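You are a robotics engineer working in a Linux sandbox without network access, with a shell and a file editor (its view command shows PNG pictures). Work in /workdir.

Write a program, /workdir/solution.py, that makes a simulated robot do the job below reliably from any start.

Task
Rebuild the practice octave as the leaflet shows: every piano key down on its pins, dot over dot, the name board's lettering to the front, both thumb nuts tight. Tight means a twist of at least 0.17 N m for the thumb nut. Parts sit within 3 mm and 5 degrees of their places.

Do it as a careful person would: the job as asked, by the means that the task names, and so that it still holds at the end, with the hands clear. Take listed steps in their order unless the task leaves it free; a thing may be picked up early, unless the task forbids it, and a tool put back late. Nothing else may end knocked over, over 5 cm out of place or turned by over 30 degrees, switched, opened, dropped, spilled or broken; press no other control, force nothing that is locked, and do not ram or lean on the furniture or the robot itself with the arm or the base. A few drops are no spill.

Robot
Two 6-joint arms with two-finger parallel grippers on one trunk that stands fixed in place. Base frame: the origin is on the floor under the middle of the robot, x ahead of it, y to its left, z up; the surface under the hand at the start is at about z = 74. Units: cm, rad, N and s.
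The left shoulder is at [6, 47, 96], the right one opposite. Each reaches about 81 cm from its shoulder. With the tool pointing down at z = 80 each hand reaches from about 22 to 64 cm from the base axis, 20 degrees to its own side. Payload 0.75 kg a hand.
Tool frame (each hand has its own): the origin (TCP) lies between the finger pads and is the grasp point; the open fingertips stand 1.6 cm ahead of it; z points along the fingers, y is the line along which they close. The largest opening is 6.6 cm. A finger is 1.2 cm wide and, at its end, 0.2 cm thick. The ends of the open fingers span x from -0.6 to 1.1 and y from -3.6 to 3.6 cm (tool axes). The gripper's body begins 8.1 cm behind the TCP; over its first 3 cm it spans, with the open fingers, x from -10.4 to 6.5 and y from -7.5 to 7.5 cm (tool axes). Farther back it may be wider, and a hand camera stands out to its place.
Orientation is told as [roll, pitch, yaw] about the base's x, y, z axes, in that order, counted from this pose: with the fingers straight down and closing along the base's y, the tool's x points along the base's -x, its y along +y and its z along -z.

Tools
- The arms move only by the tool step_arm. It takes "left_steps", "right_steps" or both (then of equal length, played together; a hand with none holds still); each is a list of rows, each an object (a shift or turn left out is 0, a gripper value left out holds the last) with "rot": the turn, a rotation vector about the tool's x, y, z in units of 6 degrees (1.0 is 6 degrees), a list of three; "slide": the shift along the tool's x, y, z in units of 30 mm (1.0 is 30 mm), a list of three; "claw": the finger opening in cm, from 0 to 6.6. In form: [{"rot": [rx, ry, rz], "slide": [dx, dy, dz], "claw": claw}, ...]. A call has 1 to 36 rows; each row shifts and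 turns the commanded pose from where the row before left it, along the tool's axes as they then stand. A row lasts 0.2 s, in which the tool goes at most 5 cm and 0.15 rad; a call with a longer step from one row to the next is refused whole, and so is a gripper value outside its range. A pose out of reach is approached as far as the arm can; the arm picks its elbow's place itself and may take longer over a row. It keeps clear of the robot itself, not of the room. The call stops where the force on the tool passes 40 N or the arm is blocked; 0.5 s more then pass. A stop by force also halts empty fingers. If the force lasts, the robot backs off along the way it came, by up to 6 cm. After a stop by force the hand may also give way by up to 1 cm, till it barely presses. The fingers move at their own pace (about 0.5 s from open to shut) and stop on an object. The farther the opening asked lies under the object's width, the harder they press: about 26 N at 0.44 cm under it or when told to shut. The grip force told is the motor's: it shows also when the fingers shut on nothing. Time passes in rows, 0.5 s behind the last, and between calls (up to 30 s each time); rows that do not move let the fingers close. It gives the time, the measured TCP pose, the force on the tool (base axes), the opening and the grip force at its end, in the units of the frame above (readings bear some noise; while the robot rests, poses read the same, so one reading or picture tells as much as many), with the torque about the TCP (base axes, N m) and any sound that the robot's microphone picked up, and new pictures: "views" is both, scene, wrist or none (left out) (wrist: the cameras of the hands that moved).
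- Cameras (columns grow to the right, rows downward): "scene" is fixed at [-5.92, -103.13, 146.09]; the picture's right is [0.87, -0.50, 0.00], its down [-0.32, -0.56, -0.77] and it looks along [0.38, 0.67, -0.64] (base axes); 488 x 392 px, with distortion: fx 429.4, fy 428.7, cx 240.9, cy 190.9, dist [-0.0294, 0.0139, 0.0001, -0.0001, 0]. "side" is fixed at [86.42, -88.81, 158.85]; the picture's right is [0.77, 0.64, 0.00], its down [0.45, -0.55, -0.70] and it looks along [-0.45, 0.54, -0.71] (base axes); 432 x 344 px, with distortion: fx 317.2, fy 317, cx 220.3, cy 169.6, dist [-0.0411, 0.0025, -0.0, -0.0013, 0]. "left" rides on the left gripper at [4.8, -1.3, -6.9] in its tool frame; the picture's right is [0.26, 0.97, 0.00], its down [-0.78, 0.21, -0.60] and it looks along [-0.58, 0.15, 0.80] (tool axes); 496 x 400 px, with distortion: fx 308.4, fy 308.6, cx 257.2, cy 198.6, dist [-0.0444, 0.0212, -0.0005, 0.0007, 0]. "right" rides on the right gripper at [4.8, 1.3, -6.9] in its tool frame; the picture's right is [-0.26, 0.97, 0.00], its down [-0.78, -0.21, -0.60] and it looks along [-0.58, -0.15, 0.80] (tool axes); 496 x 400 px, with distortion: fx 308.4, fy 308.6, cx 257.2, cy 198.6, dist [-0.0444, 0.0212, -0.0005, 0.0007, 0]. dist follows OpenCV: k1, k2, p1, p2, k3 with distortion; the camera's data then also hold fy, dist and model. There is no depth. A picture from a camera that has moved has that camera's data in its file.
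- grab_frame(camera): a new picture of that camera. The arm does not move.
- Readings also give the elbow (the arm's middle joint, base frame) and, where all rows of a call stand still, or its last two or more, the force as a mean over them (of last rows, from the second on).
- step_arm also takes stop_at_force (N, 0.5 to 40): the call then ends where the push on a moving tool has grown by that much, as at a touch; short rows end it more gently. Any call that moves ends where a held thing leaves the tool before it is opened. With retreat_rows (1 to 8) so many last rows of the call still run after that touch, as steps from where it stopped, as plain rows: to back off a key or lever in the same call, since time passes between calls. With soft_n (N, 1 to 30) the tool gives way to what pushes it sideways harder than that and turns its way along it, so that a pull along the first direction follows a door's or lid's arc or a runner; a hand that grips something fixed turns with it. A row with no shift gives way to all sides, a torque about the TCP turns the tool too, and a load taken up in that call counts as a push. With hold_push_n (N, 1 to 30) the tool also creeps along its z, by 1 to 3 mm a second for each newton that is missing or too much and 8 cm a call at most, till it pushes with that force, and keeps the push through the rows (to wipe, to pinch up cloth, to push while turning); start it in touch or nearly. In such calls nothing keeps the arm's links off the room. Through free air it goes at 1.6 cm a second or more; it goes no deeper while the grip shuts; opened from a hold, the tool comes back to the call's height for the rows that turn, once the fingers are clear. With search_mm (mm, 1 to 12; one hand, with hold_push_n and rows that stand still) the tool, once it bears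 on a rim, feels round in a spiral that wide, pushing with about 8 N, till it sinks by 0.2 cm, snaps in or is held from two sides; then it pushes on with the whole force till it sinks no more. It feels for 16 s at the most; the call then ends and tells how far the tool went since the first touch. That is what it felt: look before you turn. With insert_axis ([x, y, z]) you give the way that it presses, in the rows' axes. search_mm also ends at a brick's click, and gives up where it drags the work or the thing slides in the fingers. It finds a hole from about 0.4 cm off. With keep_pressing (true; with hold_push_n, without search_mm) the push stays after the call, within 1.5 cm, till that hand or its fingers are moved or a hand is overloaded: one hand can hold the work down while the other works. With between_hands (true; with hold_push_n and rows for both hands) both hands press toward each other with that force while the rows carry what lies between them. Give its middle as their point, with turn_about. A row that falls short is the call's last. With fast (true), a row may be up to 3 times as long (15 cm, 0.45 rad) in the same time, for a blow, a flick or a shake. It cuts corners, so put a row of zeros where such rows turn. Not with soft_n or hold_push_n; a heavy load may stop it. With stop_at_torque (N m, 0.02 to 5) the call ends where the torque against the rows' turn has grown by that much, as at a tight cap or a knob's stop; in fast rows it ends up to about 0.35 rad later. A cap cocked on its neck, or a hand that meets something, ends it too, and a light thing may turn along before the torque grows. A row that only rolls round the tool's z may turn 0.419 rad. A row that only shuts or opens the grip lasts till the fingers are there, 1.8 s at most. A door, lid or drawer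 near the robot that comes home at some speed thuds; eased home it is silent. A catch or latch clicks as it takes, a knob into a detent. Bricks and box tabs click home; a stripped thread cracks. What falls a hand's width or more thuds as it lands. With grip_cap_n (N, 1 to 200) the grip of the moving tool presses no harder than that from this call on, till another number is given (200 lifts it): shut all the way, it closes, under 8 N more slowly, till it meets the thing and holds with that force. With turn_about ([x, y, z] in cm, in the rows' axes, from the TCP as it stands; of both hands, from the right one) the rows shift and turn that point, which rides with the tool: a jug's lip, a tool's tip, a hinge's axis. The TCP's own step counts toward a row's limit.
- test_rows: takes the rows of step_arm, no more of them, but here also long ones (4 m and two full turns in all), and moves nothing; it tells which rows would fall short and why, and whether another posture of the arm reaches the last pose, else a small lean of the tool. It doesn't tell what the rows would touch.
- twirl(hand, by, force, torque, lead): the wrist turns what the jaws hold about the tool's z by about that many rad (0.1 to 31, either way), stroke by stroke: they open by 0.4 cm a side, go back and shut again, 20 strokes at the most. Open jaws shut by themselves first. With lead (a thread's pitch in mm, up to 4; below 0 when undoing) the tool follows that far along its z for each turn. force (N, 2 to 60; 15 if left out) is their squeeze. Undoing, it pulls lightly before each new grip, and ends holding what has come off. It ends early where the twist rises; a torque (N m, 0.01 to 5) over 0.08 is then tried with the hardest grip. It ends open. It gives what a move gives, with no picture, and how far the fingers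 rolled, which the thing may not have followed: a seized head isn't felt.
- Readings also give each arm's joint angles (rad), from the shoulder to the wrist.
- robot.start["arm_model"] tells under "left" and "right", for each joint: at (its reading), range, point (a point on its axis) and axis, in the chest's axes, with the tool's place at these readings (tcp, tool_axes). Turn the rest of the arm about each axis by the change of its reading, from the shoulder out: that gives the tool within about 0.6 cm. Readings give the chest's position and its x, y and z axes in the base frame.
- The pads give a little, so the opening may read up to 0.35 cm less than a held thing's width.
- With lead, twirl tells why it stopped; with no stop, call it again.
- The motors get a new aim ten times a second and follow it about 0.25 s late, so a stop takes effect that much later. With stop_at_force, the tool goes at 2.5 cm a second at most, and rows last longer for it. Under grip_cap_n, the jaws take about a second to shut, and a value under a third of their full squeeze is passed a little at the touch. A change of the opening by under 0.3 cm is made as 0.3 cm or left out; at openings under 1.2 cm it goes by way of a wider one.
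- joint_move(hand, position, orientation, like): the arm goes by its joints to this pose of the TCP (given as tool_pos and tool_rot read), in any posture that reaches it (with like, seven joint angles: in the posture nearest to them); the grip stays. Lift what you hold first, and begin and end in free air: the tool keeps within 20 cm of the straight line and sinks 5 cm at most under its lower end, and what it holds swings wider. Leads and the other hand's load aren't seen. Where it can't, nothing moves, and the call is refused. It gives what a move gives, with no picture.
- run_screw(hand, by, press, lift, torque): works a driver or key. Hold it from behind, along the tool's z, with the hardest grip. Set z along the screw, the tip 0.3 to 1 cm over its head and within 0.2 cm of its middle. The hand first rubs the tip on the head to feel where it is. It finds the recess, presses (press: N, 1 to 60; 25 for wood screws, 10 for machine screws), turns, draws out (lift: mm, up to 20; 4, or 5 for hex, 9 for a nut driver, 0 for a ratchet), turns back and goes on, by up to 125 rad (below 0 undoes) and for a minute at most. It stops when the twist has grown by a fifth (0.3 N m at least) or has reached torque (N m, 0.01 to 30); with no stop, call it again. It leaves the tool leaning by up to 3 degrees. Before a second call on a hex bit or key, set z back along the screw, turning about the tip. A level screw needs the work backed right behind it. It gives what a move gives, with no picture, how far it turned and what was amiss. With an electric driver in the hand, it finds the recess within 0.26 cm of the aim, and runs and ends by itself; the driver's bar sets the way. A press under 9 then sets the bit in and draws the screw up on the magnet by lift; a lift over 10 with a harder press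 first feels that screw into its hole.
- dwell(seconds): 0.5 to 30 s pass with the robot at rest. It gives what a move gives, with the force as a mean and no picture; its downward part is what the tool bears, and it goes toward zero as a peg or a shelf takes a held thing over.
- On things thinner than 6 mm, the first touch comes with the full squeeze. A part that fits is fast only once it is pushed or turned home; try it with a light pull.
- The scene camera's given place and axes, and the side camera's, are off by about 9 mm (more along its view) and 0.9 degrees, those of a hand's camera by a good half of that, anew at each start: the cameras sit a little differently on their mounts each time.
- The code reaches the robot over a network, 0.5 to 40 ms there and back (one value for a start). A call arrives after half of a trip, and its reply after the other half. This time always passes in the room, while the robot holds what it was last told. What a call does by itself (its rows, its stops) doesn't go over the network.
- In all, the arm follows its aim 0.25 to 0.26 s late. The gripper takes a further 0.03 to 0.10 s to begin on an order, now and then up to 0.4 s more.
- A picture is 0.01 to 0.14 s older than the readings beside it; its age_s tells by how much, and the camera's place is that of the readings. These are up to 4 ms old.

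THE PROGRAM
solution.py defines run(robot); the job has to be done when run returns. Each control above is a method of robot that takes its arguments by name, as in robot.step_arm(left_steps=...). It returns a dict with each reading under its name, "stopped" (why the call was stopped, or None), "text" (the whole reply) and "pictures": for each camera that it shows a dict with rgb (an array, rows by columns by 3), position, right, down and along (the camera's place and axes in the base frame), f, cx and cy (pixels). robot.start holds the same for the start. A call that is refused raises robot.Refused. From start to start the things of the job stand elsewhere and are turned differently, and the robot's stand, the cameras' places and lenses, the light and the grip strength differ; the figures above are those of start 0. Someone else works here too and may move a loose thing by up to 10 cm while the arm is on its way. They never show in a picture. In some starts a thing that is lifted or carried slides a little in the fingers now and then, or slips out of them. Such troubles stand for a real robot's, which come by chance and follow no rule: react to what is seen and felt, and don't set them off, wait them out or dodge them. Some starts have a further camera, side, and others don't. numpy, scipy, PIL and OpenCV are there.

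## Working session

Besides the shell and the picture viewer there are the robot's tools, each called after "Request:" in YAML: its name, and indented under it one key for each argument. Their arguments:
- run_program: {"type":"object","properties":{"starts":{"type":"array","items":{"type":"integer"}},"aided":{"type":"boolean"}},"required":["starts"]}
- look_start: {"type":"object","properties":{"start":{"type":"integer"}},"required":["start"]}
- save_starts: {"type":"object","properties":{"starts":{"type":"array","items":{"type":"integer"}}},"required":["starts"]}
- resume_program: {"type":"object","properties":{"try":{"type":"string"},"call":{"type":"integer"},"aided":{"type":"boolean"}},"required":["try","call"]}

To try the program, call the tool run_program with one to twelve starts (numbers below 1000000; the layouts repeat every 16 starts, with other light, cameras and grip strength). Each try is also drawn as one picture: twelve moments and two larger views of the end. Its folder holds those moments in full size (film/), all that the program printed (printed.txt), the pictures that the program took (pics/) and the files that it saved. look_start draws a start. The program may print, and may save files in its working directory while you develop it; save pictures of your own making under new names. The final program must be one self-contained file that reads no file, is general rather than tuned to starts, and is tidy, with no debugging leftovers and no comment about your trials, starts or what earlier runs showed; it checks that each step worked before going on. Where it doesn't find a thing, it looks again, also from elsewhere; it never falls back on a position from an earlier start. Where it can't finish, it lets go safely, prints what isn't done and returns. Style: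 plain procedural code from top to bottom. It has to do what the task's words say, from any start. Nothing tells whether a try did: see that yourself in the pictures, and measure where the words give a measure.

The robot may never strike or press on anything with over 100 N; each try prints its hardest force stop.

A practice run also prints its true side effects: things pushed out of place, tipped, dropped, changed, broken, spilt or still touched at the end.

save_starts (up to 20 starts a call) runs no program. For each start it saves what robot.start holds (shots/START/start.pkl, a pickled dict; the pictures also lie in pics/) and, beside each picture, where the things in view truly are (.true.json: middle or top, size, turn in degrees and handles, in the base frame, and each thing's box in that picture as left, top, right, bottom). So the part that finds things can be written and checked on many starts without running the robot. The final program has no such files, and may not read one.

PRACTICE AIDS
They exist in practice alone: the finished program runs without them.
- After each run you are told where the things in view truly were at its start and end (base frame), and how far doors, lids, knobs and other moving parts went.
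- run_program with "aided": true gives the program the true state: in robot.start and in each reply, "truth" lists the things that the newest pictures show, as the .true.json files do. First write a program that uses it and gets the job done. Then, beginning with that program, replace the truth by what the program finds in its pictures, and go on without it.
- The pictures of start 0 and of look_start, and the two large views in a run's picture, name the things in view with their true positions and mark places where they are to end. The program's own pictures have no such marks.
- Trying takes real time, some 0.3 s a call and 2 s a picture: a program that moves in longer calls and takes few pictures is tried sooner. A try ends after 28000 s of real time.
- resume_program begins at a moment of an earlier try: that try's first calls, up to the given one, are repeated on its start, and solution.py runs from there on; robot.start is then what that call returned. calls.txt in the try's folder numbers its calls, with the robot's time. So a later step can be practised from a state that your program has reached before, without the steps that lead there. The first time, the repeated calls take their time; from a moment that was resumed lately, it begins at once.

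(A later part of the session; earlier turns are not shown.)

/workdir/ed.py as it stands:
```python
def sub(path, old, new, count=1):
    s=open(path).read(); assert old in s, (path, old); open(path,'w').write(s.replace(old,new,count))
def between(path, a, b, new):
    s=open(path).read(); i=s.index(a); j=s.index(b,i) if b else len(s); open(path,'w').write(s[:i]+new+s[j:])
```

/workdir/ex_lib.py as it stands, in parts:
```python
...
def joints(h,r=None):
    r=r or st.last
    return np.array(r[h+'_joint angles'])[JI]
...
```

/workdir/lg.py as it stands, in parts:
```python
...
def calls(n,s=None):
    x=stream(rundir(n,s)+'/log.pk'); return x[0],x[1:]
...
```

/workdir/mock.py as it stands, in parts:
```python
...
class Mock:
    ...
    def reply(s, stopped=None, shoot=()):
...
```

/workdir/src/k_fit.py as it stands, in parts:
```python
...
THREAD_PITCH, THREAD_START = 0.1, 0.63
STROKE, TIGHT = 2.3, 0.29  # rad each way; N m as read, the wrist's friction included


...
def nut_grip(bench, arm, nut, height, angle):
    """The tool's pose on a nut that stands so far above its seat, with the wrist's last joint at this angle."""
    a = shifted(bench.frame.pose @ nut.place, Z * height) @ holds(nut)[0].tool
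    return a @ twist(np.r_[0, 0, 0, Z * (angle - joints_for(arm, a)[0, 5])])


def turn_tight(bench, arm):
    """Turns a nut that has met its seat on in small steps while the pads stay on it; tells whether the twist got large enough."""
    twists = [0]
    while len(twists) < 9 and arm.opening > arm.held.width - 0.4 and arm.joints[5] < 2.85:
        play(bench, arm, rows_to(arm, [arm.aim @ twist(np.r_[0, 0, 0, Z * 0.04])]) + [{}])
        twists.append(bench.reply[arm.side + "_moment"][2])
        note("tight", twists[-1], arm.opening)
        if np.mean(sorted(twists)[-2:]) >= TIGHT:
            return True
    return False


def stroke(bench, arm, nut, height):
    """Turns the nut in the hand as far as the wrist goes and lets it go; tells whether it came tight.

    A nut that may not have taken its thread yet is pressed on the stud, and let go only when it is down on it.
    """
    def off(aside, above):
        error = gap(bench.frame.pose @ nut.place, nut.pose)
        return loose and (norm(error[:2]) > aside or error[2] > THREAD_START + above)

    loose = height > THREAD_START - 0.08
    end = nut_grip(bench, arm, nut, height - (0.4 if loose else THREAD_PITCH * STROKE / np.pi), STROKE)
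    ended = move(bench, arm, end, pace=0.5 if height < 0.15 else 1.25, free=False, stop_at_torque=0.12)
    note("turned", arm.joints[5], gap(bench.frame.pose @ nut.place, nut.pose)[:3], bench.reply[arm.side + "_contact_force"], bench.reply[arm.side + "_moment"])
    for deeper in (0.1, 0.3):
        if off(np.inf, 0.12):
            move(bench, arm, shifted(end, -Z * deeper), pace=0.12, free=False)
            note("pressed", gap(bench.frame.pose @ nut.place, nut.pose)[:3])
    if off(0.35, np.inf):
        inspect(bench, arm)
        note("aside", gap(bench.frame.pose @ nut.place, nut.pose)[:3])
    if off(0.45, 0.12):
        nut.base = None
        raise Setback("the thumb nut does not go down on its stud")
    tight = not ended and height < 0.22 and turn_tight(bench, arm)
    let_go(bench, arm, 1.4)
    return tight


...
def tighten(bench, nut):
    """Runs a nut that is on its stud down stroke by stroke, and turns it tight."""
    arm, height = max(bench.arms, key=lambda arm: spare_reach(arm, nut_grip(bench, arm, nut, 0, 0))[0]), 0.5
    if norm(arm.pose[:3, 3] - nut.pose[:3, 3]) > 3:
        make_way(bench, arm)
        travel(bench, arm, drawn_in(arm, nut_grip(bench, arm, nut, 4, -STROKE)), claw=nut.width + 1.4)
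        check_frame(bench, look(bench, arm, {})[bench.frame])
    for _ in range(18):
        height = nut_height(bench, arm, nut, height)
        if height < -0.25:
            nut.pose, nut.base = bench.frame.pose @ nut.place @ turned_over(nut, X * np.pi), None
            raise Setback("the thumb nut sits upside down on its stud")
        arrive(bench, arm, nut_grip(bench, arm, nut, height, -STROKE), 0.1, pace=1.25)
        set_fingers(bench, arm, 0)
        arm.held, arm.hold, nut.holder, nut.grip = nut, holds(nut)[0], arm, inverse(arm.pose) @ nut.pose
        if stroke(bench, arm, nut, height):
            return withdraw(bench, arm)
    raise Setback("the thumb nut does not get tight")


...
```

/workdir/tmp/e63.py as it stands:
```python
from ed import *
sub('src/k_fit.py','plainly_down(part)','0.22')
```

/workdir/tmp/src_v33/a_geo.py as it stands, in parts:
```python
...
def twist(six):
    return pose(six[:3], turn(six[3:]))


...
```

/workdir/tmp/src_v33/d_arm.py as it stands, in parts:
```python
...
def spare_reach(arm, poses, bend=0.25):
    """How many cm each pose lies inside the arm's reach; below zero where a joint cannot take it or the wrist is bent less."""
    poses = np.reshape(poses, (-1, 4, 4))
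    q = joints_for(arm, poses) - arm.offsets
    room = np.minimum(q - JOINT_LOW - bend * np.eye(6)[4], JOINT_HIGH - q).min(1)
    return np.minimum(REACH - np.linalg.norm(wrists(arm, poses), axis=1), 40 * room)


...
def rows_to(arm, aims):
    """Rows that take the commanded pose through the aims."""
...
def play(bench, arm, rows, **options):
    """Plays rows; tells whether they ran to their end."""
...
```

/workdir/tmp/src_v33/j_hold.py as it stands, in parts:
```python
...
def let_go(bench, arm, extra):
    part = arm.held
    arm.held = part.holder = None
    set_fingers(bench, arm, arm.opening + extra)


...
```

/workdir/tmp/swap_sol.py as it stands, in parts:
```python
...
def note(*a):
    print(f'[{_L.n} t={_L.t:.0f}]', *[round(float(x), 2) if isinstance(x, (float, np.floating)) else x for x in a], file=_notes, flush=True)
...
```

Request:
run_program:
  starts: [155,158,160,167]
  aided: true

```text
start 155: the program ran to its end; ended at 855 s after 391 calls; force stops 0; side effects: none; picture: runs/035_start155/film.png
truly, at the start (base frame, cm): red dot piano key middle [39.0, -41.7, 74.9], turned -89.0 degrees; orange dot piano key middle [37.8, 13.5, 74.9], turned -92.0 degrees; yellow dot piano key middle [36.2, -52.4, 74.9], turned -94.0 degrees; green dot piano key middle [38.5, -3.2, 74.9], turned -96.0 degrees; teal dot piano key middle [42.7, 21.4, 74.9], turned 87.0 degrees; blue dot piano key middle [36.3, -64.4, 74.9], turned -96.0 degrees; purple dot piano key middle [35.3, 6.7, 74.9], turned -90.0 degrees; pink dot piano key middle [39.3, -46.1, 74.9], turned -91.0 degrees; black piano key middle [39.4, 17.2, 75.5], turned -90.0 degrees; black piano key middle [37.4, 3.1, 75.5], turned -90.0 degrees; black piano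 key middle [49.2, -36.2, 75.5], turned -92.0 degrees; black piano key middle [33.4, -58.3, 75.5], turned -97.0 degrees; black piano key middle [38.0, 27.8, 75.5], turned -90.0 degrees; cheek block middle [58.3, -8.3, 76.2], turned -171.0 degrees; cheek block middle [62.4, -30.8, 76.2], turned -100.0 degrees; front strip middle [42.3, 33.9, 75.1], turned -174.0 degrees
truly, at the end (base frame, cm): red dot piano key middle [39.0, -41.7, 74.9], turned -89.0 degrees; orange dot piano key middle [37.8, 13.5, 74.9], turned -92.0 degrees; yellow dot piano key middle [36.2, -52.4, 74.9], turned -94.0 degrees; green dot piano key middle [38.5, -3.2, 74.9], turned -96.0 degrees; teal dot piano key middle [42.7, 21.4, 74.9], turned 87.0 degrees; blue dot piano key middle [36.3, -64.4, 74.9], turned -96.0 degrees; purple dot piano key middle [35.3, 6.7, 74.9], turned -90.0 degrees; pink dot piano key middle [39.3, -46.1, 74.9], turned -91.0 degrees; black piano key middle [39.4, 17.2, 75.5], turned -90.0 degrees; black piano key middle [37.4, 3.1, 75.5], turned -90.0 degrees; black piano key middle [49.2, -36.2, 75.5], turned -92.0 degrees; black piano key middle [33.4, -58.3, 75.5], turned -97.0 degrees; black piano key middle [38.0, 27.8, 75.5], turned -90.0 degrees; cheek block middle [58.3, -8.3, 76.2], turned -171.0 degrees; cheek block middle [62.4, -30.8, 76.2], turned -100.0 degrees; front strip middle [42.3, 33.9, 75.1], turned -174.0 degrees
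do 31.2 0.75:0.27 0.79:0.29 0.83:0.34 0.86:0.27 0.91:0.40 0.94:0.39 0.99:0.31 1.02:0.35 1.07:0.32 1.11:0.27 1.15:0.26 1.20:0.12 1.25:0.01
do 30.3 -2.30:0.23 -2.26:0.31 -2.22:0.41 -2.18:0.40 -2.15:0.43 -2.10:0.32 -2.06:0.42 -2.02:0.33 -1.98:0.26 -1.95:0.39 -1.89:0.25 -1.85:0.11 -1.81:0.13 -1.76:0.07 -1.73:0.11 -1.68:0.13
undo 0.95:-0.03 0.93:-0.08 0.91:-0.12 0.90:-0.21 0.88:-0.20 0.86:-0.25 0.85:-0.25 0.82:-0.26 0.80:-0.27 0.78:-0.26 0.76:-0.23 0.74:-0.21 0.71:-0.18 0.70:-0.20 0.68:-0.16 0.65:-0.14 0.63:-0.13 0.61:-0.12 0.59:-0.11 0.57:-0.09 0.51:-0.07 0.44:-0.05 0.38:-0.05 0.33:-0.06 0.27:-0.05 0.21:-0.06 0.15:-0.04 0.09:-0.03
undo 0.95:-0.05 0.94:-0.15 0.92:-0.13 0.90:-0.25 0.88:-0.22 0.87:-0.29 0.84:-0.24 0.83:-0.22 0.81:-0.36 0.79:-0.26 0.77:-0.36 0.75:-0.28 0.73:-0.30 0.70:-0.28 0.69:-0.24 0.66:-0.25 0.64:-0.27 0.62:-0.18 0.59:-0.17 0.58:-0.17 0.52:-0.11 0.46:-0.12 0.39:-0.07 0.32:-0.01 0.27:-0.08 0.21:0.02 0.15:-0.05 0.10:-0.06

start 158: the program ran to its end; ended at 866 s after 401 calls; force stops 0; side effects: none; picture: runs/035_start158/film.png
truly, at the start (base frame, cm): red dot piano key middle [38.5, -35.9, 74.9], turned -91.0 degrees; orange dot piano key middle [42.2, 17.5, 74.9], turned -90.0 degrees; yellow dot piano key middle [39.1, -47.6, 74.9], turned -86.0 degrees; green dot piano key middle [34.3, 1.1, 74.9], turned -88.0 degrees; teal dot piano key middle [40.2, 27.3, 74.9], turned -97.0 degrees; blue dot piano key middle [39.7, -59.6, 74.9], turned -74.0 degrees; purple dot piano key middle [42.0, 12.0, 74.9], turned 91.0 degrees; pink dot piano key middle [39.9, -41.7, 74.9], turned -85.0 degrees; black piano key middle [39.8, 21.7, 75.5], turned -92.0 degrees; black piano key middle [38.3, 7.5, 75.5], turned -93.0 degrees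; black piano key middle [34.3, -29.3, 75.5], turned -90.0 degrees; black piano key middle [38.7, -52.2, 75.5], turned -88.0 degrees; black piano key middle [46.1, 37.3, 75.5], turned 99.0 degrees; cheek block middle [62.4, -4.8, 76.2], turned 98.0 degrees; cheek block middle [78.6, -42.4, 76.2], turned 169.0 degrees; front strip middle [68.6, 12.4, 75.1], turned -89.0 degrees
truly, at the end (base frame, cm): red dot piano key middle [38.5, -35.9, 74.9], turned -91.0 degrees; orange dot piano key middle [42.2, 17.5, 74.9], turned -90.0 degrees; yellow dot piano key middle [39.1, -47.6, 74.9], turned -86.0 degrees; green dot piano key middle [34.3, 1.1, 74.9], turned -88.0 degrees; teal dot piano key middle [40.2, 27.3, 74.9], turned -97.0 degrees; blue dot piano key middle [39.7, -59.6, 74.9], turned -74.0 degrees; purple dot piano key middle [42.0, 12.0, 74.9], turned 91.0 degrees; pink dot piano key middle [39.9, -41.7, 74.9], turned -85.0 degrees; black piano key middle [39.8, 21.7, 75.5], turned -92.0 degrees; black piano key middle [38.3, 7.5, 75.5], turned -93.0 degrees; black piano key middle [50.9, -69.2, 75.5], turned -90.0 degrees; black piano key middle [38.7, -52.2, 75.5], turned -88.0 degrees; black piano key middle [46.1, 37.3, 75.5], turned 99.0 degrees; cheek block middle [62.4, -4.8, 76.2], turned 98.0 degrees; cheek block middle [78.6, -42.4, 76.2], turned 169.0 degrees; front strip middle [68.6, 12.4, 75.1], turned -89.0 degrees
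do 33.1 0.71:0.23 0.75:0.32 0.79:0.31 0.82:0.33 0.86:0.39 0.90:0.42 0.94:0.42 0.98:0.41 1.02:0.42 1.05:0.44 1.10:0.38 1.14:0.41 1.18:0.41 1.22:0.34 1.28:0.13 1.31:0.23
Setback: the frame does not look as it should.
do 33.2 1.46:0.26 1.50:0.34 1.53:0.45 1.58:0.39 1.61:0.43 1.66:0.39 1.70:0.44 1.75:0.32 1.78:0.26 1.83:0.21 1.88:0.15 1.93:0.01
undo 1.05:0.05 1.03:0.06 1.02:-0.02 1.00:-0.09 0.99:-0.12 0.97:-0.14 0.95:-0.19 0.92:-0.15 0.91:-0.11 0.88:-0.15 0.87:-0.06 0.85:-0.12 0.82:-0.10 0.80:-0.10 0.78:-0.06 0.76:-0.09 0.74:-0.01 0.72:-0.09 0.70:-0.04 0.68:-0.06 0.62:-0.05 0.56:-0.06 0.50:-0.05 0.44:-0.05 0.37:-0.08 0.32:-0.06 0.25:0.02 0.20:-0.05
undo 1.07:-0.14 1.05:-0.21 1.03:-0.15 1.01:-0.19 0.99:-0.15 0.97:-0.14 0.94:-0.02 0.92:0.03 0.90:0.02 0.88:-0.01 0.86:-0.01 0.84:-0.01 0.82:-0.04 0.80:-0.01 0.78:-0.11 0.76:-0.07 0.75:-0.11 0.73:-0.18 0.71:-0.22 0.69:-0.23 0.63:-0.32 0.57:-0.25 0.51:-0.21 0.45:-0.18 0.38:-0.11 0.32:-0.07 0.26:-0.08 0.20:-0.04

start 160: the program ran to its end; ended at 876 s after 398 calls; force stops 0; side effects: none; picture: runs/035_start160/film.png
truly, at the start (base frame, cm): red dot piano key middle [34.3, -47.0, 74.9], turned -85.0 degrees; orange dot piano key middle [37.2, 6.7, 74.9], turned -91.0 degrees; yellow dot piano key middle [32.8, -57.8, 74.9], turned -92.0 degrees; green dot piano key middle [33.0, -7.0, 74.9], turned -89.0 degrees; teal dot piano key middle [33.5, 16.4, 74.9], turned -92.0 degrees; blue dot piano key middle [33.9, -71.8, 74.9], turned -61.0 degrees; purple dot piano key middle [29.0, 0.6, 74.9], turned -91.0 degrees; pink dot piano key middle [34.5, -52.1, 74.9], turned -90.0 degrees; black piano key middle [36.6, 11.0, 75.5], turned -90.0 degrees; black piano key middle [34.3, -3.2, 75.5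], turned -90.0 degrees; black piano key middle [34.1, -39.8, 75.5], turned -89.0 degrees; black piano key middle [36.0, -62.2, 75.5], turned -90.0 degrees; black piano key middle [34.1, 22.9, 75.5], turned -80.0 degrees; cheek block middle [54.9, -34.6, 76.2], turned 14.0 degrees; cheek block middle [62.0, -51.5, 76.2], turned 170.0 degrees; front strip middle [58.0, -2.3, 75.1], turned -88.0 degrees
truly, at the end (base frame, cm): red dot piano key middle [34.3, -47.0, 74.9], turned -85.0 degrees; orange dot piano key middle [37.2, 6.7, 74.9], turned -91.0 degrees; yellow dot piano key middle [32.8, -57.8, 74.9], turned -92.0 degrees; green dot piano key middle [33.0, -7.0, 74.9], turned -89.0 degrees; teal dot piano key middle [33.5, 16.4, 74.9], turned -92.0 degrees; blue dot piano key middle [33.9, -71.8, 74.9], turned -61.0 degrees; purple dot piano key middle [29.0, 0.6, 74.9], turned -91.0 degrees; pink dot piano key middle [34.5, -52.1, 74.9], turned -90.0 degrees; black piano key middle [36.6, 11.0, 75.5], turned -90.0 degrees; black piano key middle [34.3, -3.2, 75.5], turned -90.0 degrees; black piano key middle [34.1, -39.8, 75.5], turned -89.0 degrees; black piano key middle [36.0, -62.2, 75.5], turned -90.0 degrees; black piano key middle [34.1, 22.9, 75.5], turned -80.0 degrees; cheek block middle [54.9, -34.6, 76.2], turned 14.0 degrees; cheek block middle [62.0, -51.5, 76.2], turned 170.0 degrees; front strip middle [58.0, -2.3, 75.1], turned -88.0 degrees
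do 33.3 0.82:0.26 0.86:0.30 0.90:0.34 0.94:0.41 0.98:0.36 1.03:0.30 1.07:0.24 1.12:0.13 1.15:0.17 1.21:-0.11
do 33.5 -0.12:0.22 -0.08:0.27 -0.05:0.45 -0.00:0.35 0.03:0.46 0.07:0.42 0.11:0.38 0.16:0.37 0.19:0.35 0.23:0.34 0.28:0.29 0.32:0.26 0.35:0.35 0.40:0.09
undo 0.97:-0.07 0.94:0.13 0.92:0.01 0.90:0.02 0.88:0.01 0.86:-0.08 0.85:-0.09 0.83:-0.14 0.81:-0.16 0.80:-0.19 0.78:-0.27 0.76:-0.23 0.74:-0.21 0.72:-0.21 0.70:-0.23 0.67:-0.16 0.65:-0.16 0.64:-0.16 0.61:-0.13 0.59:-0.11 0.53:-0.13 0.47:-0.10 0.41:-0.06 0.34:-0.09 0.28:-0.06 0.22:0.01 0.17:-0.10 0.11:-0.10
undo 0.97:-0.09 0.96:-0.15 0.92:0.01 0.91:-0.10 0.89:-0.06 0.87:-0.07 0.84:0.10 0.82:0.07 0.81:0.02 0.79:0.05 0.77:-0.05 0.76:-0.11 0.74:-0.23 0.72:-0.24 0.71:-0.27 0.68:-0.26 0.67:-0.34 0.65:-0.32 0.63:-0.34 0.61:-0.29 0.54:-0.24 0.48:-0.16 0.41:-0.12 0.35:-0.15 0.29:-0.08 0.23:-0.12 0.17:-0.07 0.10:0.01

start 167: the program ran to its end; ended at 797 s after 383 calls; force stops 0; side effects: none; picture: runs/035_start167/film.png
truly, at the start (base frame, cm): red dot piano key middle [38.0, -36.5, 74.9], turned -90.0 degrees; orange dot piano key middle [35.1, 17.9, 74.9], turned -92.0 degrees; yellow dot piano key middle [39.3, -47.9, 74.9], turned -87.0 degrees; green dot piano key middle [34.2, 2.8, 74.9], turned -91.0 degrees; teal dot piano key middle [37.9, 26.4, 74.9], turned -90.0 degrees; blue dot piano key middle [37.8, -61.7, 74.9], turned -102.0 degrees; purple dot piano key middle [34.7, 11.7, 74.9], turned -95.0 degrees; pink dot piano key middle [38.3, -41.1, 74.9], turned -88.0 degrees; black piano key middle [39.4, 22.2, 75.5], turned -90.0 degrees; black piano key middle [39.4, 6.8, 75.5], turned -90.0 degrees; black piano key middle [37.3, -30.9, 75.5], turned -89.0 degrees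; black piano key middle [41.7, -53.6, 75.5], turned -91.0 degrees; black piano key middle [31.7, 36.2, 75.5], turned -86.0 degrees; cheek block middle [61.1, -3.9, 76.2], turned 135.0 degrees; cheek block middle [67.6, -30.5, 76.2], turned 0.0 degrees; front strip middle [55.0, 17.1, 75.1], turned -92.0 degrees
truly, at the end (base frame, cm): red dot piano key middle [38.0, -36.5, 74.9], turned -90.0 degrees; orange dot piano key middle [35.1, 17.9, 74.9], turned -92.0 degrees; yellow dot piano key middle [39.3, -47.9, 74.9], turned -87.0 degrees; green dot piano key middle [34.2, 2.8, 74.9], turned -91.0 degrees; teal dot piano key middle [37.9, 26.4, 74.9], turned -90.0 degrees; blue dot piano key middle [37.8, -61.7, 74.9], turned -102.0 degrees; purple dot piano key middle [34.7, 11.7, 74.9], turned -95.0 degrees; pink dot piano key middle [38.3, -41.1, 74.9], turned -88.0 degrees; black piano key middle [39.4, 22.2, 75.5], turned -90.0 degrees; black piano key middle [39.4, 6.8, 75.5], turned -90.0 degrees; black piano key middle [37.2, -31.0, 75.5], turned -91.0 degrees; black piano key middle [41.7, -53.6, 75.5], turned -91.0 degrees; black piano key middle [31.7, 36.2, 75.5], turned -86.0 degrees; cheek block middle [61.1, -3.9, 76.2], turned 135.0 degrees; cheek block middle [67.6, -30.5, 76.2], turned 0.0 degrees; front strip middle [55.0, 17.1, 75.1], turned -92.0 degrees
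do 32.6 1.62:0.28 1.66:0.29 1.69:0.32 1.73:0.41 1.77:0.44 1.81:0.40 1.85:0.44 1.89:0.40 1.93:0.38 1.97:0.42 2.01:0.39 2.05:0.33 2.11:0.17 2.14:0.29 2.18:0.14
do 32.8 1.35:0.18 1.38:0.28 1.40:0.37 1.44:0.44 1.48:0.51 1.52:0.54 1.56:0.55 1.61:0.53 1.64:0.48 1.69:0.48 1.73:0.47 1.77:0.46 1.81:0.36 1.86:0.29 1.91:0.18 1.94:0.20
undo 0.90:-0.16 0.89:-0.42 0.87:-0.35 0.85:-0.29 0.82:-0.31 0.81:-0.32 0.78:-0.23 0.76:-0.26 0.74:-0.26 0.72:-0.22 0.70:-0.21 0.68:-0.16 0.66:-0.14 0.64:-0.16 0.61:-0.16 0.59:-0.09 0.57:-0.10 0.55:-0.08 0.53:-0.06 0.51:-0.07 0.45:-0.08 0.39:-0.02 0.33:-0.08 0.27:-0.02 0.20:-0.04 0.15:-0.05 0.08:-0.03 0.03:-0.04
undo 0.88:0.05 0.86:0.02 0.85:-0.01 0.82:0.01 0.81:-0.01 0.79:-0.06 0.77:-0.09 0.75:-0.09 0.74:-0.14 0.72:-0.21 0.71:-0.25 0.68:-0.32 0.67:-0.36 0.65:-0.31 0.63:-0.36 0.62:-0.42 0.58:-0.38 0.57:-0.37 0.55:-0.32 0.53:-0.34 0.47:-0.33 0.40:-0.20 0.34:-0.24 0.27:-0.10 0.21:-0.04 0.15:-0.04 0.08:-0.02 0.03:0.01
```

```bash
cd /workdir && cat > tmp/t11.py <<'EOF'
import sys; sys.path.insert(0,'/workdir')
import glob,lg,numpy as np
out=[]
for d in sorted(glob.glob('runs/03[0123]_*')):
    run,start=int(d[5:8]),int(d.split('start')[1]); s,L=lg.calls(run,start)
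    g=[e['r'][k+'_grasp_force'] for e in L for k in('left','right') if 2.1<e['r'][k+'_grip_width']<2.3 and e['r'][k+'_grasp_force']>10]
    out.append(round(float(np.median(g)),1))
print(sorted(out))
EOF
python tmp/t11.py; cat > tmp/e64.py <<'EOF'
from ed import *
between('src/k_fit.py','def turn_tight(bench, arm):','def stroke(','''def turn_tight(bench, arm):
    """Turns a nut that has met its seat on in small steps till the twist is ample or grows no more; tells whether it is tight."""
    twists, reached = [0], 0
    while (reached < AMPLE and len(twists) < np.clip(np.argmax(twists) + 4, 6, 11)
           and arm.opening > arm.held.width - 0.4 and arm.joints[5] < 2.85):
        play(bench, arm, rows_to(arm, [arm.aim @ twist(np.r_[0, 0, 0, Z * 0.04])]) + [{}])
        twists.append(bench.reply[arm.side + "_moment"][2])
        reached = np.mean(sorted(twists)[-2:])
        note("tight", twists[-1], arm.opening)
    return reached >= TIGHT


''')
sub('src/k_fit.py','''STROKE, TIGHT = 2.3, 0.29  # rad each way; N m as read, the wrist's friction included
''','''STROKE = 2.3  # rad each way
TIGHT, AMPLE = 0.29, 0.37  # N m as read, the wrist's friction included
''')
EOF
python - < tmp/e64.py; sed -n 1,200p mock.py | cut -c1-220 | head -175
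```

```text
[20.0, 20.9, 21.9, 22.0, 22.9, 23.0, 23.0, 24.0, 24.9, 25.0, 25.9, 26.0, 28.0, 28.1, 28.9, 29.0, 29.0, 31.0, 32.9, 32.9, 33.0, 33.0, 33.0, 33.0, 33.0, 33.0, 33.0, 33.0, 33.0, 33.0, 33.0, 33.0, 33.0, 33.0, 33.0, 33.0, 33.1, 33.1, 33.1, 33.1, 33.1, 33.2]
# mock.py LAYOUT SEED "events" [file] : my own rough stand-in for the robot (kinematic; only falls are simulated), to catch slips in the code. Output in runs/900_start<SEED>
# events: dict(fitted=N parts already on the frame, drop={grasp no: calls later}, slide={grasp no: (calls later, along, pitch)}, put={part no: pose}, fall={part no: pose})
import sys, os, runpy, mujoco
from dev import *
from lg import calls
layout, seed = int(sys.argv[1]), int(sys.argv[2]); EV = eval(sys.argv[3]) if len(sys.argv) > 3 else {}
rng = np.random.default_rng(seed)
def render(bodies, pic, up):
    H, W = 400, 496; f = pic['f']
    u, v = (np.arange(W) - pic['cx']) / f, (np.arange(H) - pic['cy']) / pic['fy']
    depth = np.full((H, W), 999., np.float32); img = np.zeros((H, W, 3), np.float32) + (150, 160, 130)
    for form, a in bodies:
        C = apply(a, form.corners); P = form.planes @ inverse(a)
        for c, p, paint in zip(C, P, form.paint):
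            if c[:, 2].max() < 0.1: continue
            if c[:, 2].min() < 0.1: i0, i1, j0, j1 = 0, H, 0, W
            else:
                o = c[:, :2] / c[:, 2:]; j0, j1 = np.searchsorted(u, (o[:, 0].min(), o[:, 0].max())); i0, i1 = np.searchsorted(v, (o[:, 1].min(), o[:, 1].max()))
            if i0 >= i1 or j0 >= j1: continue
            p = np.unique(p, axis=0).astype(np.float32)
            s = p[:, 0, None, None] * u[None, None, j0:j1].astype(np.float32) + p[:, 1, None, None] * v[None, i0:i1, None].astype(np.float32) + p[:, 2, None, None]
            d = -p[:, 3, None, None] / np.where(np.abs(s) < 1e-9, 1e-9, s)
            e = np.where(s < 0, d, -np.inf); en = e.max(0)
            hit = (en > 0) & (en < np.where(s >= 0, d, np.inf).min(0)) & (en < depth[i0:i1, j0:j1])
            if not hit.any(): continue
            L = LOG_PAINTS[paint]; col = np.exp(L - (0.29 * (1 - np.clip(p[:, :3] @ up, 0, 1)) * (L.mean() - 3.3))[:, None]) - 15
            depth[i0:i1, j0:j1][hit] = en[hit]; img[i0:i1, j0:j1][hit] = col[e[:, hit].argmax(0)]
    return np.clip(cv2.GaussianBlur(img, (0, 0), 0.8) + rng.normal(0, 2, img.shape), 0, 255).astype(np.uint8)
def fall(part, others, velocity=np.zeros(6)):
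    assets, k = [], [0]
    def geoms(t, a):
        out = ''
        for s in t.solids:
            if np.ptp(s.points[:, 2]) < 0.1: continue
            pts = s.points.copy()
            if t.kind != 'fixed': pts[:, 2] = np.where(np.abs(pts[:, 2] - SHADE) < 1e-6, 0, pts[:, 2])
            k[0] += 1; assets.append(f'<mesh name="m{k[0]}" vertex="{" ".join(map(str, (apply(a, pts) / 100).ravel()))}"/>'); out += f'<geom type="mesh" mesh="m{k[0]}" density="600" friction=".5 .003 .0001"/>'
        return out
    world = ''.join(geoms(t, t.pose) for t in others if norm(t.pose[:2, 3] - part.pose[:2, 3]) < 50 or t.kind == 'fixed')
    q = Rotation.from_matrix(part.pose[:3, :3]).as_quat()[[3, 0, 1, 2]]
    body = f'<body pos="{" ".join(map(str, part.pose[:3, 3] / 100))}" quat="{" ".join(map(str, q))}"><freejoint/>{geoms(part, np.eye(4))}</body>'
    m = mujoco.MjModel.from_xml_string(f'<mujoco><option timestep=".0005"/><default><geom solref=".003 1"/></default><asset>{"".join(assets)}</asset><worldbody><geom type="plane" size="3 3 1" pos="0 0 .74" friction=".5 .
    d = mujoco.MjData(m); d.qvel[:] = velocity
    mujoco.mj_step(m, d, 4000)
    part.pose = pose(d.qpos[:3] * 100, Rotation.from_quat(d.qpos[3:][[1, 2, 3, 0]]).as_matrix())
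def inside(t, pts):
    own = apply(inverse(t.pose), pts); P = t.form.planes
    return (P[..., :3] @ own.T + P[..., 3:]).max(1).min(0)
class Mock:
    class Refused(Exception): pass
    def __init__(s):
        s.start = calls(18, 33)[0]; s.t = 0; s.n = 0; s.grasps = 0; s.due = None
        home, poses = pickle.load(open('/workdir/tmp/layouts.pkl', 'rb'))[layout]
        s.parts = make_parts(); s.frame = make_part('frame', 'fixed', frame_solids()); s.frame.pose = shifted(home, EV.get('shift', (0, 0, 0))); s.platform = make_platform()
        for n, (p, o) in enumerate(zip(s.parts, poses)):
            p.pose = o; p.h = None
            if p.kind == 'name': p.form = shape(p.solids + [box((x, x + .15), (.5, .515), (1.6, 2.3), 'brass') for x in np.arange(-4, 4, .45)])
            if n < EV.get('fitted', 0): p.pose, p.base = s.frame.pose @ p.place, s.frame
        s.things = [s.frame, s.platform, *s.parts]
        for n, a in EV.get('put', {}).items(): s.parts[n].pose = a
        s.scenery = [(shape([box((0, 90), (-95, 70), (70, 74), 'table'), box((80, 81), (-35, 5), (74, 104), 'white')]), np.eye(4))]
        s.arms = {}
        for side in ('left', 'right'):
            a = make_arm(s.start, side); r = s.start[side + '_tool_rot']; a.read = hand_pose(s.start[side + '_tool_pos'], r[2], r[1], r[0]); a.q = joints_for(a, a.read)[0]
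            a.aim = tool_poses(a, a.q - sag(a.q[None]))[0]; a.off = rng.normal(0, 1, 6) * (.016, .005, .006, .04, .02, .03); a.opening = 6.6; a.force = np.zeros(3); a.moment = np.zeros(3); a.pic = s.start['pictures'][sid
            a.told = inverse(a.read) @ campose(a.pic); a.mount = a.told @ twist(rng.normal(0, 1, 6) * np.repeat([.25, .006], 3)); a.pose = tool_poses(a, a.q[None] + a.off)[0]; s.arms[side] = a
        s.warned = set()
    def say(s, *a): print(f'   <mock {s.n}>', *a, flush=True)
    def truth(s): return [dict(name=p.name, pose=p.pose) for p in s.parts]
    def reply(s, stopped=None, shoot=()):
        r = {'stopped': stopped, 'text': stopped or 'time_s', 'time_s': s.t, 'pictures': {}, 'truth': s.truth()}
        for side, a in s.arms.items():
            read = tool_poses(a, a.q[None])[0]
            r.update({side + '_tool_pos': read[:3, 3].round(2), side + '_tool_rot': Rotation.from_matrix(read[:3, :3] @ DOWN).as_euler('xyz').round(3), side + '_grip_width': a.opening, side + '_contact_force': a.force, s
            if side in shoot:
                told, cam = read @ a.told, a.pose @ a.mount; pic = dict(a.pic, position=told[:3, 3], right=told[:3, 0], down=told[:3, 1], along=told[:3, 2], dist=np.zeros(5))
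                bodies = [(t.form, t.pose) for t in s.things if in_view(t.form, inverse(cam) @ t.pose)] + s.scenery + [(shape(finger_solids(b.opening)), b.pose) for b in s.arms.values()]
                pic['rgb'] = render([(f, inverse(cam) @ b) for f, b in bodies], pic, cam[2, :3]); r['pictures'][side] = pic
        return r
    def seat(s, p):
        for q in s.parts:
            if q.kind == p.kind and q.tail == p.tail:
                for yaw in (0, np.pi)[:1 + (p.kind in ('strip', 'rail', 'name'))]:
                    place = q.place @ flat_pose(0, 0, 0, yaw); e = gap(s.frame.pose @ place, p.pose)
                    if norm(e[:2]) < .3 and e[2] < p.entry - .4 and (p.kind == 'nut' and abs(p.pose[2, 2]) > .99 or norm(e[3:]) < .06): return place
    def release(s, a, velocity=np.zeros(6)):
        p, a.held = a.held, None
        if p is s.frame or any(b.held is p for b in s.arms.values()): return
        place = s.seat(p)
        if place is not None:
            p.base, p.at = s.frame, place; p.h = (THREAD_START if p.h is None else p.h) if p.kind == 'nut' else None
            p.pose = s.frame.pose @ shifted(place, Z * (p.h or 0))
        else:
            before = p.pose; p.base = p.h = None; fall(p, [t for t in s.things if t is not p], velocity); e = gap(before, p.pose)
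            if norm(e[:3]) > .5 or norm(e[3:]) > .1: s.say(p.name, 'fell', e, 'up', p.pose[2, :3])
    def claw(s, a, w):
        if a.held and w > a.opening + .1: s.release(a)
        if a.held: return
        if w < a.opening:
            ys = np.arange(-a.opening / 2, a.opening / 2, .02); pts = apply(a.pose, np.array([(x, y, z) for x, z in ((.3, 1.45), (0, 1.45), (.6, 1.45), (.3, 1.0)) for y in ys]))
            for t in [*s.parts, s.frame]:
                hit = (inside(t, pts) < 0).reshape(4, -1).any(0)
                if hit.any() and np.ptp(ys[hit]) > w:
                    grip = inverse(a.pose) @ t.pose
                    if t is not s.frame and not (t.kind == 'nut' and t.base):
                        normal = max((sg * grip[:3, k] for k in range(3) for sg in (1, -1)), key=lambda n: n[1] + .2 * abs(n @ grip[:3, 1]) * (t.kind == 'cheek' and t.pose[2, 2] > .9))
                        if t.kind == 'nut' and abs(grip[1, 2]) < .7: normal = Y - grip[:3, 2] * grip[1, 2]; normal /= norm(normal)
                        grip = pose(Z * 1.3, turn(np.cross(normal, Y))) @ pose(-Z * 1.3 - Y * ys[hit].mean()) @ grip; t.pose = a.pose @ grip
                        hit = (inside(t, pts) < 0).reshape(4, -1).any(0)
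                    a.held, a.grip, a.opening = t, grip, np.ptp(ys[hit]) - .07; s.grasps += t is not s.frame
                    if s.grasps in EV.get('drop', {}): s.due = (s.n + EV['drop'][s.grasps], a, None)
                    if s.grasps in EV.get('slide', {}): s.due = (s.n + EV['slide'][s.grasps][0], a, EV['slide'][s.grasps][1:])
                    return
        a.opening = w
    def step_arm(s, left_steps=(), right_steps=(), views=None, stop_at_torque=None):
        s.n += 1; s.t += .7; side = 'left' if left_steps else 'right'; a = s.arms[side]; rows = left_steps or right_steps; stopped = None
        assert 0 < len(rows) <= 36
        for k, row in enumerate(rows):
            slide, rot = np.array(row.get('slide', (0, 0, 0))) * 3., np.array(row.get('rot', (0, 0, 0))) * np.radians(6)
            if norm(slide) > 5 or norm(rot) > .15 or not 0 <= row.get('claw', 1) <= 6.6: raise s.Refused('row too long')
            s.t += .2; a.aim = a.aim @ twist(np.r_[slide, rot]); q = joints_for(a, a.aim)[0]; q += sag(q[None])[0]
            if (q < JOINT_LOW - .1).any() or (q > JOINT_HIGH + .14).any(): s.say('joint limit', side, q)
            band = FRICTION + .63 * np.abs(sag(q[None])[0]) * (np.arange(6) == 1); before = a.pose
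            a.q = np.clip(a.q, q - band, q + band); a.pose = tool_poses(a, a.q[None] + a.off)[0]; p = a.held; a.moment = np.zeros(3)
            if p is s.frame:
                p.pose = shifted(p.pose, (a.pose - before)[:3, 3] * [1, 1, 0])
            elif p:
                p.pose = a.pose @ a.grip; place = s.seat(p) if p.kind == 'nut' else None
                if place is not None:
                    p.h = np.clip((THREAD_START if p.h is None else p.h) - untwist(inverse(before) @ a.pose)[5] * .1 / 2 / np.pi, 0, THREAD_START)
                    if p.h == 0:
                        a.moment = Z * .35
                        if stop_at_torque: stopped = 'torque'; a.aim = tool_poses(a, a.q[None])[0]; break
            if 'claw' in row: s.claw(a, row['claw'])
            if s.due and s.due[1] is a and a.held and s.n >= s.due[0] and k >= len(rows) // 2:
                if s.due[2] is None: s.say('DROP', a.held.name, a.held.pose[:3, 3]); s.release(a, np.r_[(a.pose - before)[:3, 3] / 20, rng.normal(0, EV.get('spin', 1), 3)]); a.opening = 0.
                else: s.say('SLIDE', a.held.name); a.grip = slid(a.grip, *s.due[2]); a.held.pose = a.pose @ a.grip
                s.due = None
            pts = apply(a.pose, hand_points(a.opening)); load = a.held and a.held is not s.frame and apply(a.held.pose, part_points(a.held))
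            for t in s.things:
                if t is not a.held and (s.n, t.name) not in s.warned and (t.kind == 'fixed' or norm(t.pose[:3, 3] - a.pose[:3, 3]) < 32):
                    d = inside(t, pts).min(); dl = inside(t, load).min() if a.held and a.held is not s.frame and s.seat(a.held) is None else 0
                    if d < -.05 and t.kind == 'rail' and not t.base and a.opening > 6: t.pose = shifted(t.pose, (a.pose - before)[:3, 3] * [1, 1, 0]); continue
                    if t.kind in KEYS and t.base and a.held and a.held.kind == 'strip' or t.kind in KEYS and t.base and s.parts[15].base and norm(a.pose[:3, 3] - s.parts[15].pose[:3, 3]) < 5: continue
                    if min(d, dl) < -.2: s.warned.add((s.n, t.name)); s.say('hit', t.name, round(d, 2), round(dl, 2))
            if pts[:, 2].min() < TABLE - .15: s.say('hit table', pts[:, 2].min())
        return s.reply(stopped, [side] if views else [])
robot = Mock()
for n, a in EV.get('fall', {}).items():
    p = robot.parts[n]; p.pose = a; p.base = None; fall(p, [t for t in robot.things if t is not p], np.r_[0, 0, 0, rng.normal(0, EV.get('spin', 1), 3)]); robot.say(p.name, 'lies at', p.pose[:3, 3], 'up', p.pose[2, :3])
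if __name__ == '__main__':
    out = f'/workdir/runs/900_start{seed}'; os.system(f'rm -rf {out}; mkdir -p {out}'); os.chdir(out); t = time.time()
    G = runpy.run_path(sys.argv[4] if len(sys.argv) > 4 else '/workdir/solution.py'); G = G['run'].__globals__
    if EV.get('fitted'):
        make = G['make_parts']; cal = G['calibrate']
        def calibrate(bench):
            on = [p for p in robot.parts if p.base]; things = robot.things; robot.things = [t for t in things if t not in on]
            shots = cal(bench); robot.things = things
            for p in bench.parts[:EV['fitted']]: p.base, p.done, p.pose = bench.frame, True, bench.frame.pose @ p.place
            return shots
        G['calibrate'] = calibrate
    G['run'](robot)
    print('mock: placed', sum(p.base is not None for p in robot.parts), 'nuts', [p.h for p in robot.parts[-2:]], 'calls', robot.n, 'real', round(time.time() - t))
```

```bash
cd /workdir && cat > tmp/t11.py <<'EOF'
import sys; sys.path.insert(0,'/workdir')
import glob,lg,re,numpy as np
out=[]
for d in sorted(glob.glob('runs/02[789]_*')+glob.glob('runs/03[0123]_*')):
    run,start=int(d[5:8]),int(d.split('start')[1])
    try: s,L=lg.calls(run,start)
    except Exception: continue
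    T=[(int(m.group(1)),float(m.group(2))) for m in re.finditer(r'\[(\d+)[^\]]*\] tight (\S+)',open(d+'/notes.txt').read())]
    if not T: continue
    R={e['n']:e['r'] for e in L}
    g=[max(R[n]['left_grasp_force'],R[n]['right_grasp_force']) for n,t in T]
    seq=''.join((' | ' if k and n!=T[k-1][0]+1 else ' ')+'%.2f'%t for k,(n,t) in enumerate(T))
    out.append((round(float(np.median(g)),1),start,seq))
for o in sorted(out)[:20]: print(*o)
print([o[0] for o in sorted(out)[20:]])
EOF
python tmp/t11.py
```

```text
19.9 121  0.23 0.28 0.23 0.29 0.21 0.23 0.19 0.14 | 0.21 0.29 0.32 | 0.24 0.20 0.26 0.27 0.26 0.27 0.27 0.29 | 0.17 0.27 0.05 0.15 0.02 0.01 0.00 0.09 | 0.15 -0.03 0.07 0.03 0.04 0.06 0.07 0.12 | 0.15 -0.03 0.02 0.06 0.09 0.12 0.09 0.12 | 0.28 0.27 0.22 0.15 0.00 -0.01 0.00 0.03 | 0.16 -0.08 0.18 0.07 0.14 0.11 0.14 0.17 | 0.16 0.12 -0.05 0.00 0.05 | 0.30 0.32
21.1 101  0.23 0.26 0.24 0.23 0.26 0.25 0.24 0.26 | 0.20 0.21 0.22 0.28 0.31 | 0.31 0.28
21.2 143  0.22 0.31 0.26 0.26 0.25 0.27 | 0.24 0.28 0.23 0.30
21.8 153  0.26 0.30 0.30 | 0.23 0.31 0.24 0.28
21.9 127  0.28 0.27 0.31 | 0.35 0.31
22.8 139  0.25 0.30 0.33 | 0.17 0.26 0.26 0.33
22.9 109  0.24 0.26 0.29 0.33 | 0.18 0.23 0.30 0.29
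23.0 124  0.18 0.31 0.31 | 0.33 0.31
23.1 102  0.21 0.20 0.25 0.29 0.33 | 0.25 0.26 0.33
24.2 136  0.22 0.25 0.29 0.30 | 0.28 0.29 0.31
25.1 89  0.38 0.38 | 0.25 0.25 0.40
25.1 95  0.28 0.27 0.31 | 0.21 0.23 0.26 0.31 0.33
25.1 135  0.25 0.33 | 0.23 0.28 0.32
25.1 162  0.29 0.31 | 0.28 0.32
25.9 91  0.22 0.30 0.29 | 0.17 0.22 0.28 0.26 0.38
25.9 146  0.21 0.30 0.34 | 0.24 0.27 0.32
26.1 141  0.18 0.28 0.24 0.32 | 0.28 0.29 0.34
26.9 108  0.34 0.37 | 0.30 0.32
27.8 107  0.21 0.29 0.35 | 0.20 0.17 0.30 0.30
28.0 148  0.25 0.25 0.19 0.10 0.17 0.11 0.12 -0.11 | 0.32 0.35 | 0.24 0.28 0.33
[28.0, 28.2, 28.7, 29.1, 29.1, 29.2, 30.2, 30.8, 30.9, 30.9, 32.7, 32.8, 32.8, 32.8, 32.8, 32.8, 32.8, 32.8, 32.9, 32.9, 33.0, 33.0, 33.0, 33.0, 33.0, 33.0, 33.0, 33.0, 33.0, 33.0, 33.0, 33.0, 33.1, 33.1, 33.1, 33.1, 33.1, 33.1, 33.2, 33.2, 33.2, 33.3, 33.3, 33.3, 33.5]
```

```bash
cd /workdir && cat > tmp/e65.py <<'EOF'
from ed import *
f='src/k_fit.py'
sub(f,'''TIGHT, AMPLE = 0.29, 0.37  # N m as read, the wrist's friction included
''','''TIGHT, FIRM, AMPLE = 0.25, 0.29, 0.37  # N m as read, of which about 0.06 is the wrist's friction
''')
sub(f,'grows no more; tells whether it is tight."""','grows no more; gives that twist."""')
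sub(f,'    return reached >= TIGHT\n','    return reached\n')
sub(f,'''lets it go; tells whether it came tight.
''','''lets it go; gives the twist reached on its seat, or 0.
''')
sub(f,'''    tight = not ended and height < 0.22 and turn_tight(bench, arm)
    let_go(bench, arm, 1.4)
    return tight
''','''    reached = turn_tight(bench, arm) if height < 0.22 and not ended else 0
    let_go(bench, arm, 1.4)
    return reached
''')
sub(f,'''    """Runs a nut that is on its stud down stroke by stroke, and turns it tight."""
    arm, height = max(bench.arms, key=lambda arm: spare_reach(arm, nut_grip(bench, arm, nut, 0, 0))[0]), 0.5
''','''    """Runs a nut that is on its stud down stroke by stroke, and turns it firm, or as tight as three grips on its seat get it."""
    arm, height, twists = max(bench.arms, key=lambda arm: spare_reach(arm, nut_grip(bench, arm, nut, 0, 0))[0]), 0.5, []
''')
sub(f,'''        if stroke(bench, arm, nut, height):
''','''        twists.append(stroke(bench, arm, nut, height))
        if max(twists) >= (FIRM if np.count_nonzero(twists) < 3 else TIGHT):
''')
EOF
python - < tmp/e65.py; ./build.sh main.py; cat t_plan.py; cat camp.py
```

```text
# plan feasibility on the 16 layouts: python t_plan.py "range(16)"
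from st import *
import dev, lg, re
class Stop(Exception): pass
def mw(*a): raise Stop
dev.make_way=mw
N=[]
dev.note=lambda *a: N.append(a)
LAY=pickle.load(open('tmp/layouts.pkl','rb'))
for L in eval(sys.argv[1]):
    run,st=(19,32+L) if L<8 else (22,64+L)
    cps=sorted(int(re.search(r'state_(\d+)',f).group(1)) for f in glob.glob(lg.rundir(run,st)+'/state_*'))
    old=pickle.load(open(f'{lg.rundir(run,st)}/state_{[c for c in cps if c][0]}.pkl','rb'))
    bench=load_state(22,72,38); t=time.time()
    if old['backdrop'].shape==bench.backdrop.shape: bench.backdrop=old['backdrop'].astype(float)
    else: print('no backdrop')
    for a in bench.arms: a.trim=np.eye(4); a.offsets=np.zeros(6)
    f,poses=LAY[L]; bench.frame.pose=bench.home=f; out=[]
    for p,a in zip(bench.parts,poses): p.pose=a; p.base=None
    sh=frame_shift(bench); out.append(f'{time.time()-t:.0f}s way{len(in_the_way(bench,sh))}')
    try: sh.any() and shift_frame(bench,sh)
    except Stop: bench.frame.pose=shifted(f,sh); out.append(str(sh[:2]))
    for p in bench.parts:
        try: pl=make_plan(bench,p)
        except Setback as e: out.append(repr(e)); continue
        if pl is None:
            try: draw_near(bench,p)
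            except (Stop,Setback) as e: out.append(repr(e)+str([round(float(np.ravel(x)[0]),1) for x in N[-1][3:]]))
        if pl is not None and pl.hold.roll: out.append(f'roll{pl and pl.hold.roll}')
        if pl is None: out.append(f'{p.kind[:2]}:NONE{untwist(p.pose)[[0,1,5]].round(1)}')
        else:
            sp=spare_reach(pl.arm,p.pose@pl.hold.tool)[0]; sf=9 if pl.place is None else spare_reach(pl.arm,shifted(bench.frame.pose@pl.place,Z*p.entry)@pl.hold.tool)[0]
            if p.kind not in KEYS or min(sp,sf)<1.5: out.append(f"{p.kind[:2]}:{pl.arm.side[0]}{'' if pl.relay is None else '^' if pl.relay[2,3]>80 else '*'}{pl.cost:.1f}"+(f'(p{sp:.1f})' if sp<1.5 else '')+(f'(f{sf:.1f})' if sf<1.5 else ''))
        p.pose=bench.frame.pose@p.place; p.base=bench.frame
    print(L,round(time.time()-t),' '.join(out),flush=True)
# mock campaign: python camp.py SEED0 N [step] ; random drops and one moved part; summary lines in tmp/camp.txt
import subprocess, shutil
from dev import *
LAY=pickle.load(open('/workdir/tmp/layouts.pkl','rb'))
s0,n=int(sys.argv[1]),int(sys.argv[2]); step=int(sys.argv[3]) if len(sys.argv)>3 else 1
for seed in range(s0,s0+n*step,step):
    if os.path.exists('tmp/stop'): break
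    rng=np.random.default_rng(seed); L=seed%16; f,poses=LAY[L]; parts=make_parts(); frame=make_part('frame','fixed',frame_solids())
    ev={'drop':{int(g):int(rng.integers(1,7)) for g in rng.choice(np.r_[1:27,14:27],2)}}
    k=int(rng.choice(np.r_[0:20,13:20]))
    for _ in range(200):
        a=shifted(poses[k],np.r_[rng.uniform(-7,7,2),0])@flat_pose(0,0,0,rng.normal(0,.15)); o=footprint(parts[k].form,a,.8)
        r=min(np.hypot(a[0,3]-6,a[1,3]-y) for y in (47,-47))
        if r<max(70,min(np.hypot(poses[k][0,3]-6,poses[k][1,3]-y) for y in (47,-47))) and o[:,0,0].min()>19 and o[:,0,0].max()<78 and o[:,0,1].max()<55 and all(cv2.intersectConvexConvex(o,footprint(p.form,b))[0]<=0 for j,(p,b) in enumerate(zip(parts+[frame],list(poses)+[f])) if j!=k):
            ev['put']={k:'flat_pose(%.2f,%.2f,74,%.3f)'%(*a[:2,3],yaw_of(a))}; break
    e=str(ev).replace("'flat","flat").replace(")'",")")
    shutil.copy('tmp/camp_sol.py',f'tmp/camp_{s0}.py')
    r=subprocess.run(['timeout','1500','python','mock.py',str(L),str(seed),e,f'/workdir/tmp/camp_{s0}.py'],capture_output=True,text=True,env={**os.environ,'OMP_NUM_THREADS':'1','OPENBLAS_NUM_THREADS':'1'})
    t=r.stdout+r.stderr; open(f'tmp/m{seed}.txt','w').write(e+'\n'+t); lines=t.strip().split('\n')
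    ok='is rebuilt' in t and 'placed 20' in t
    print(seed,L,'ok  ' if ok else 'FAIL',lines[-1][-22:],'setbacks',t.count('Setback'),'' if ok else lines[-3:-1],file=open('tmp/camp.txt','a'))
    if ok and t.count('Setback')<5: shutil.rmtree(f'runs/900_start{seed}')
```

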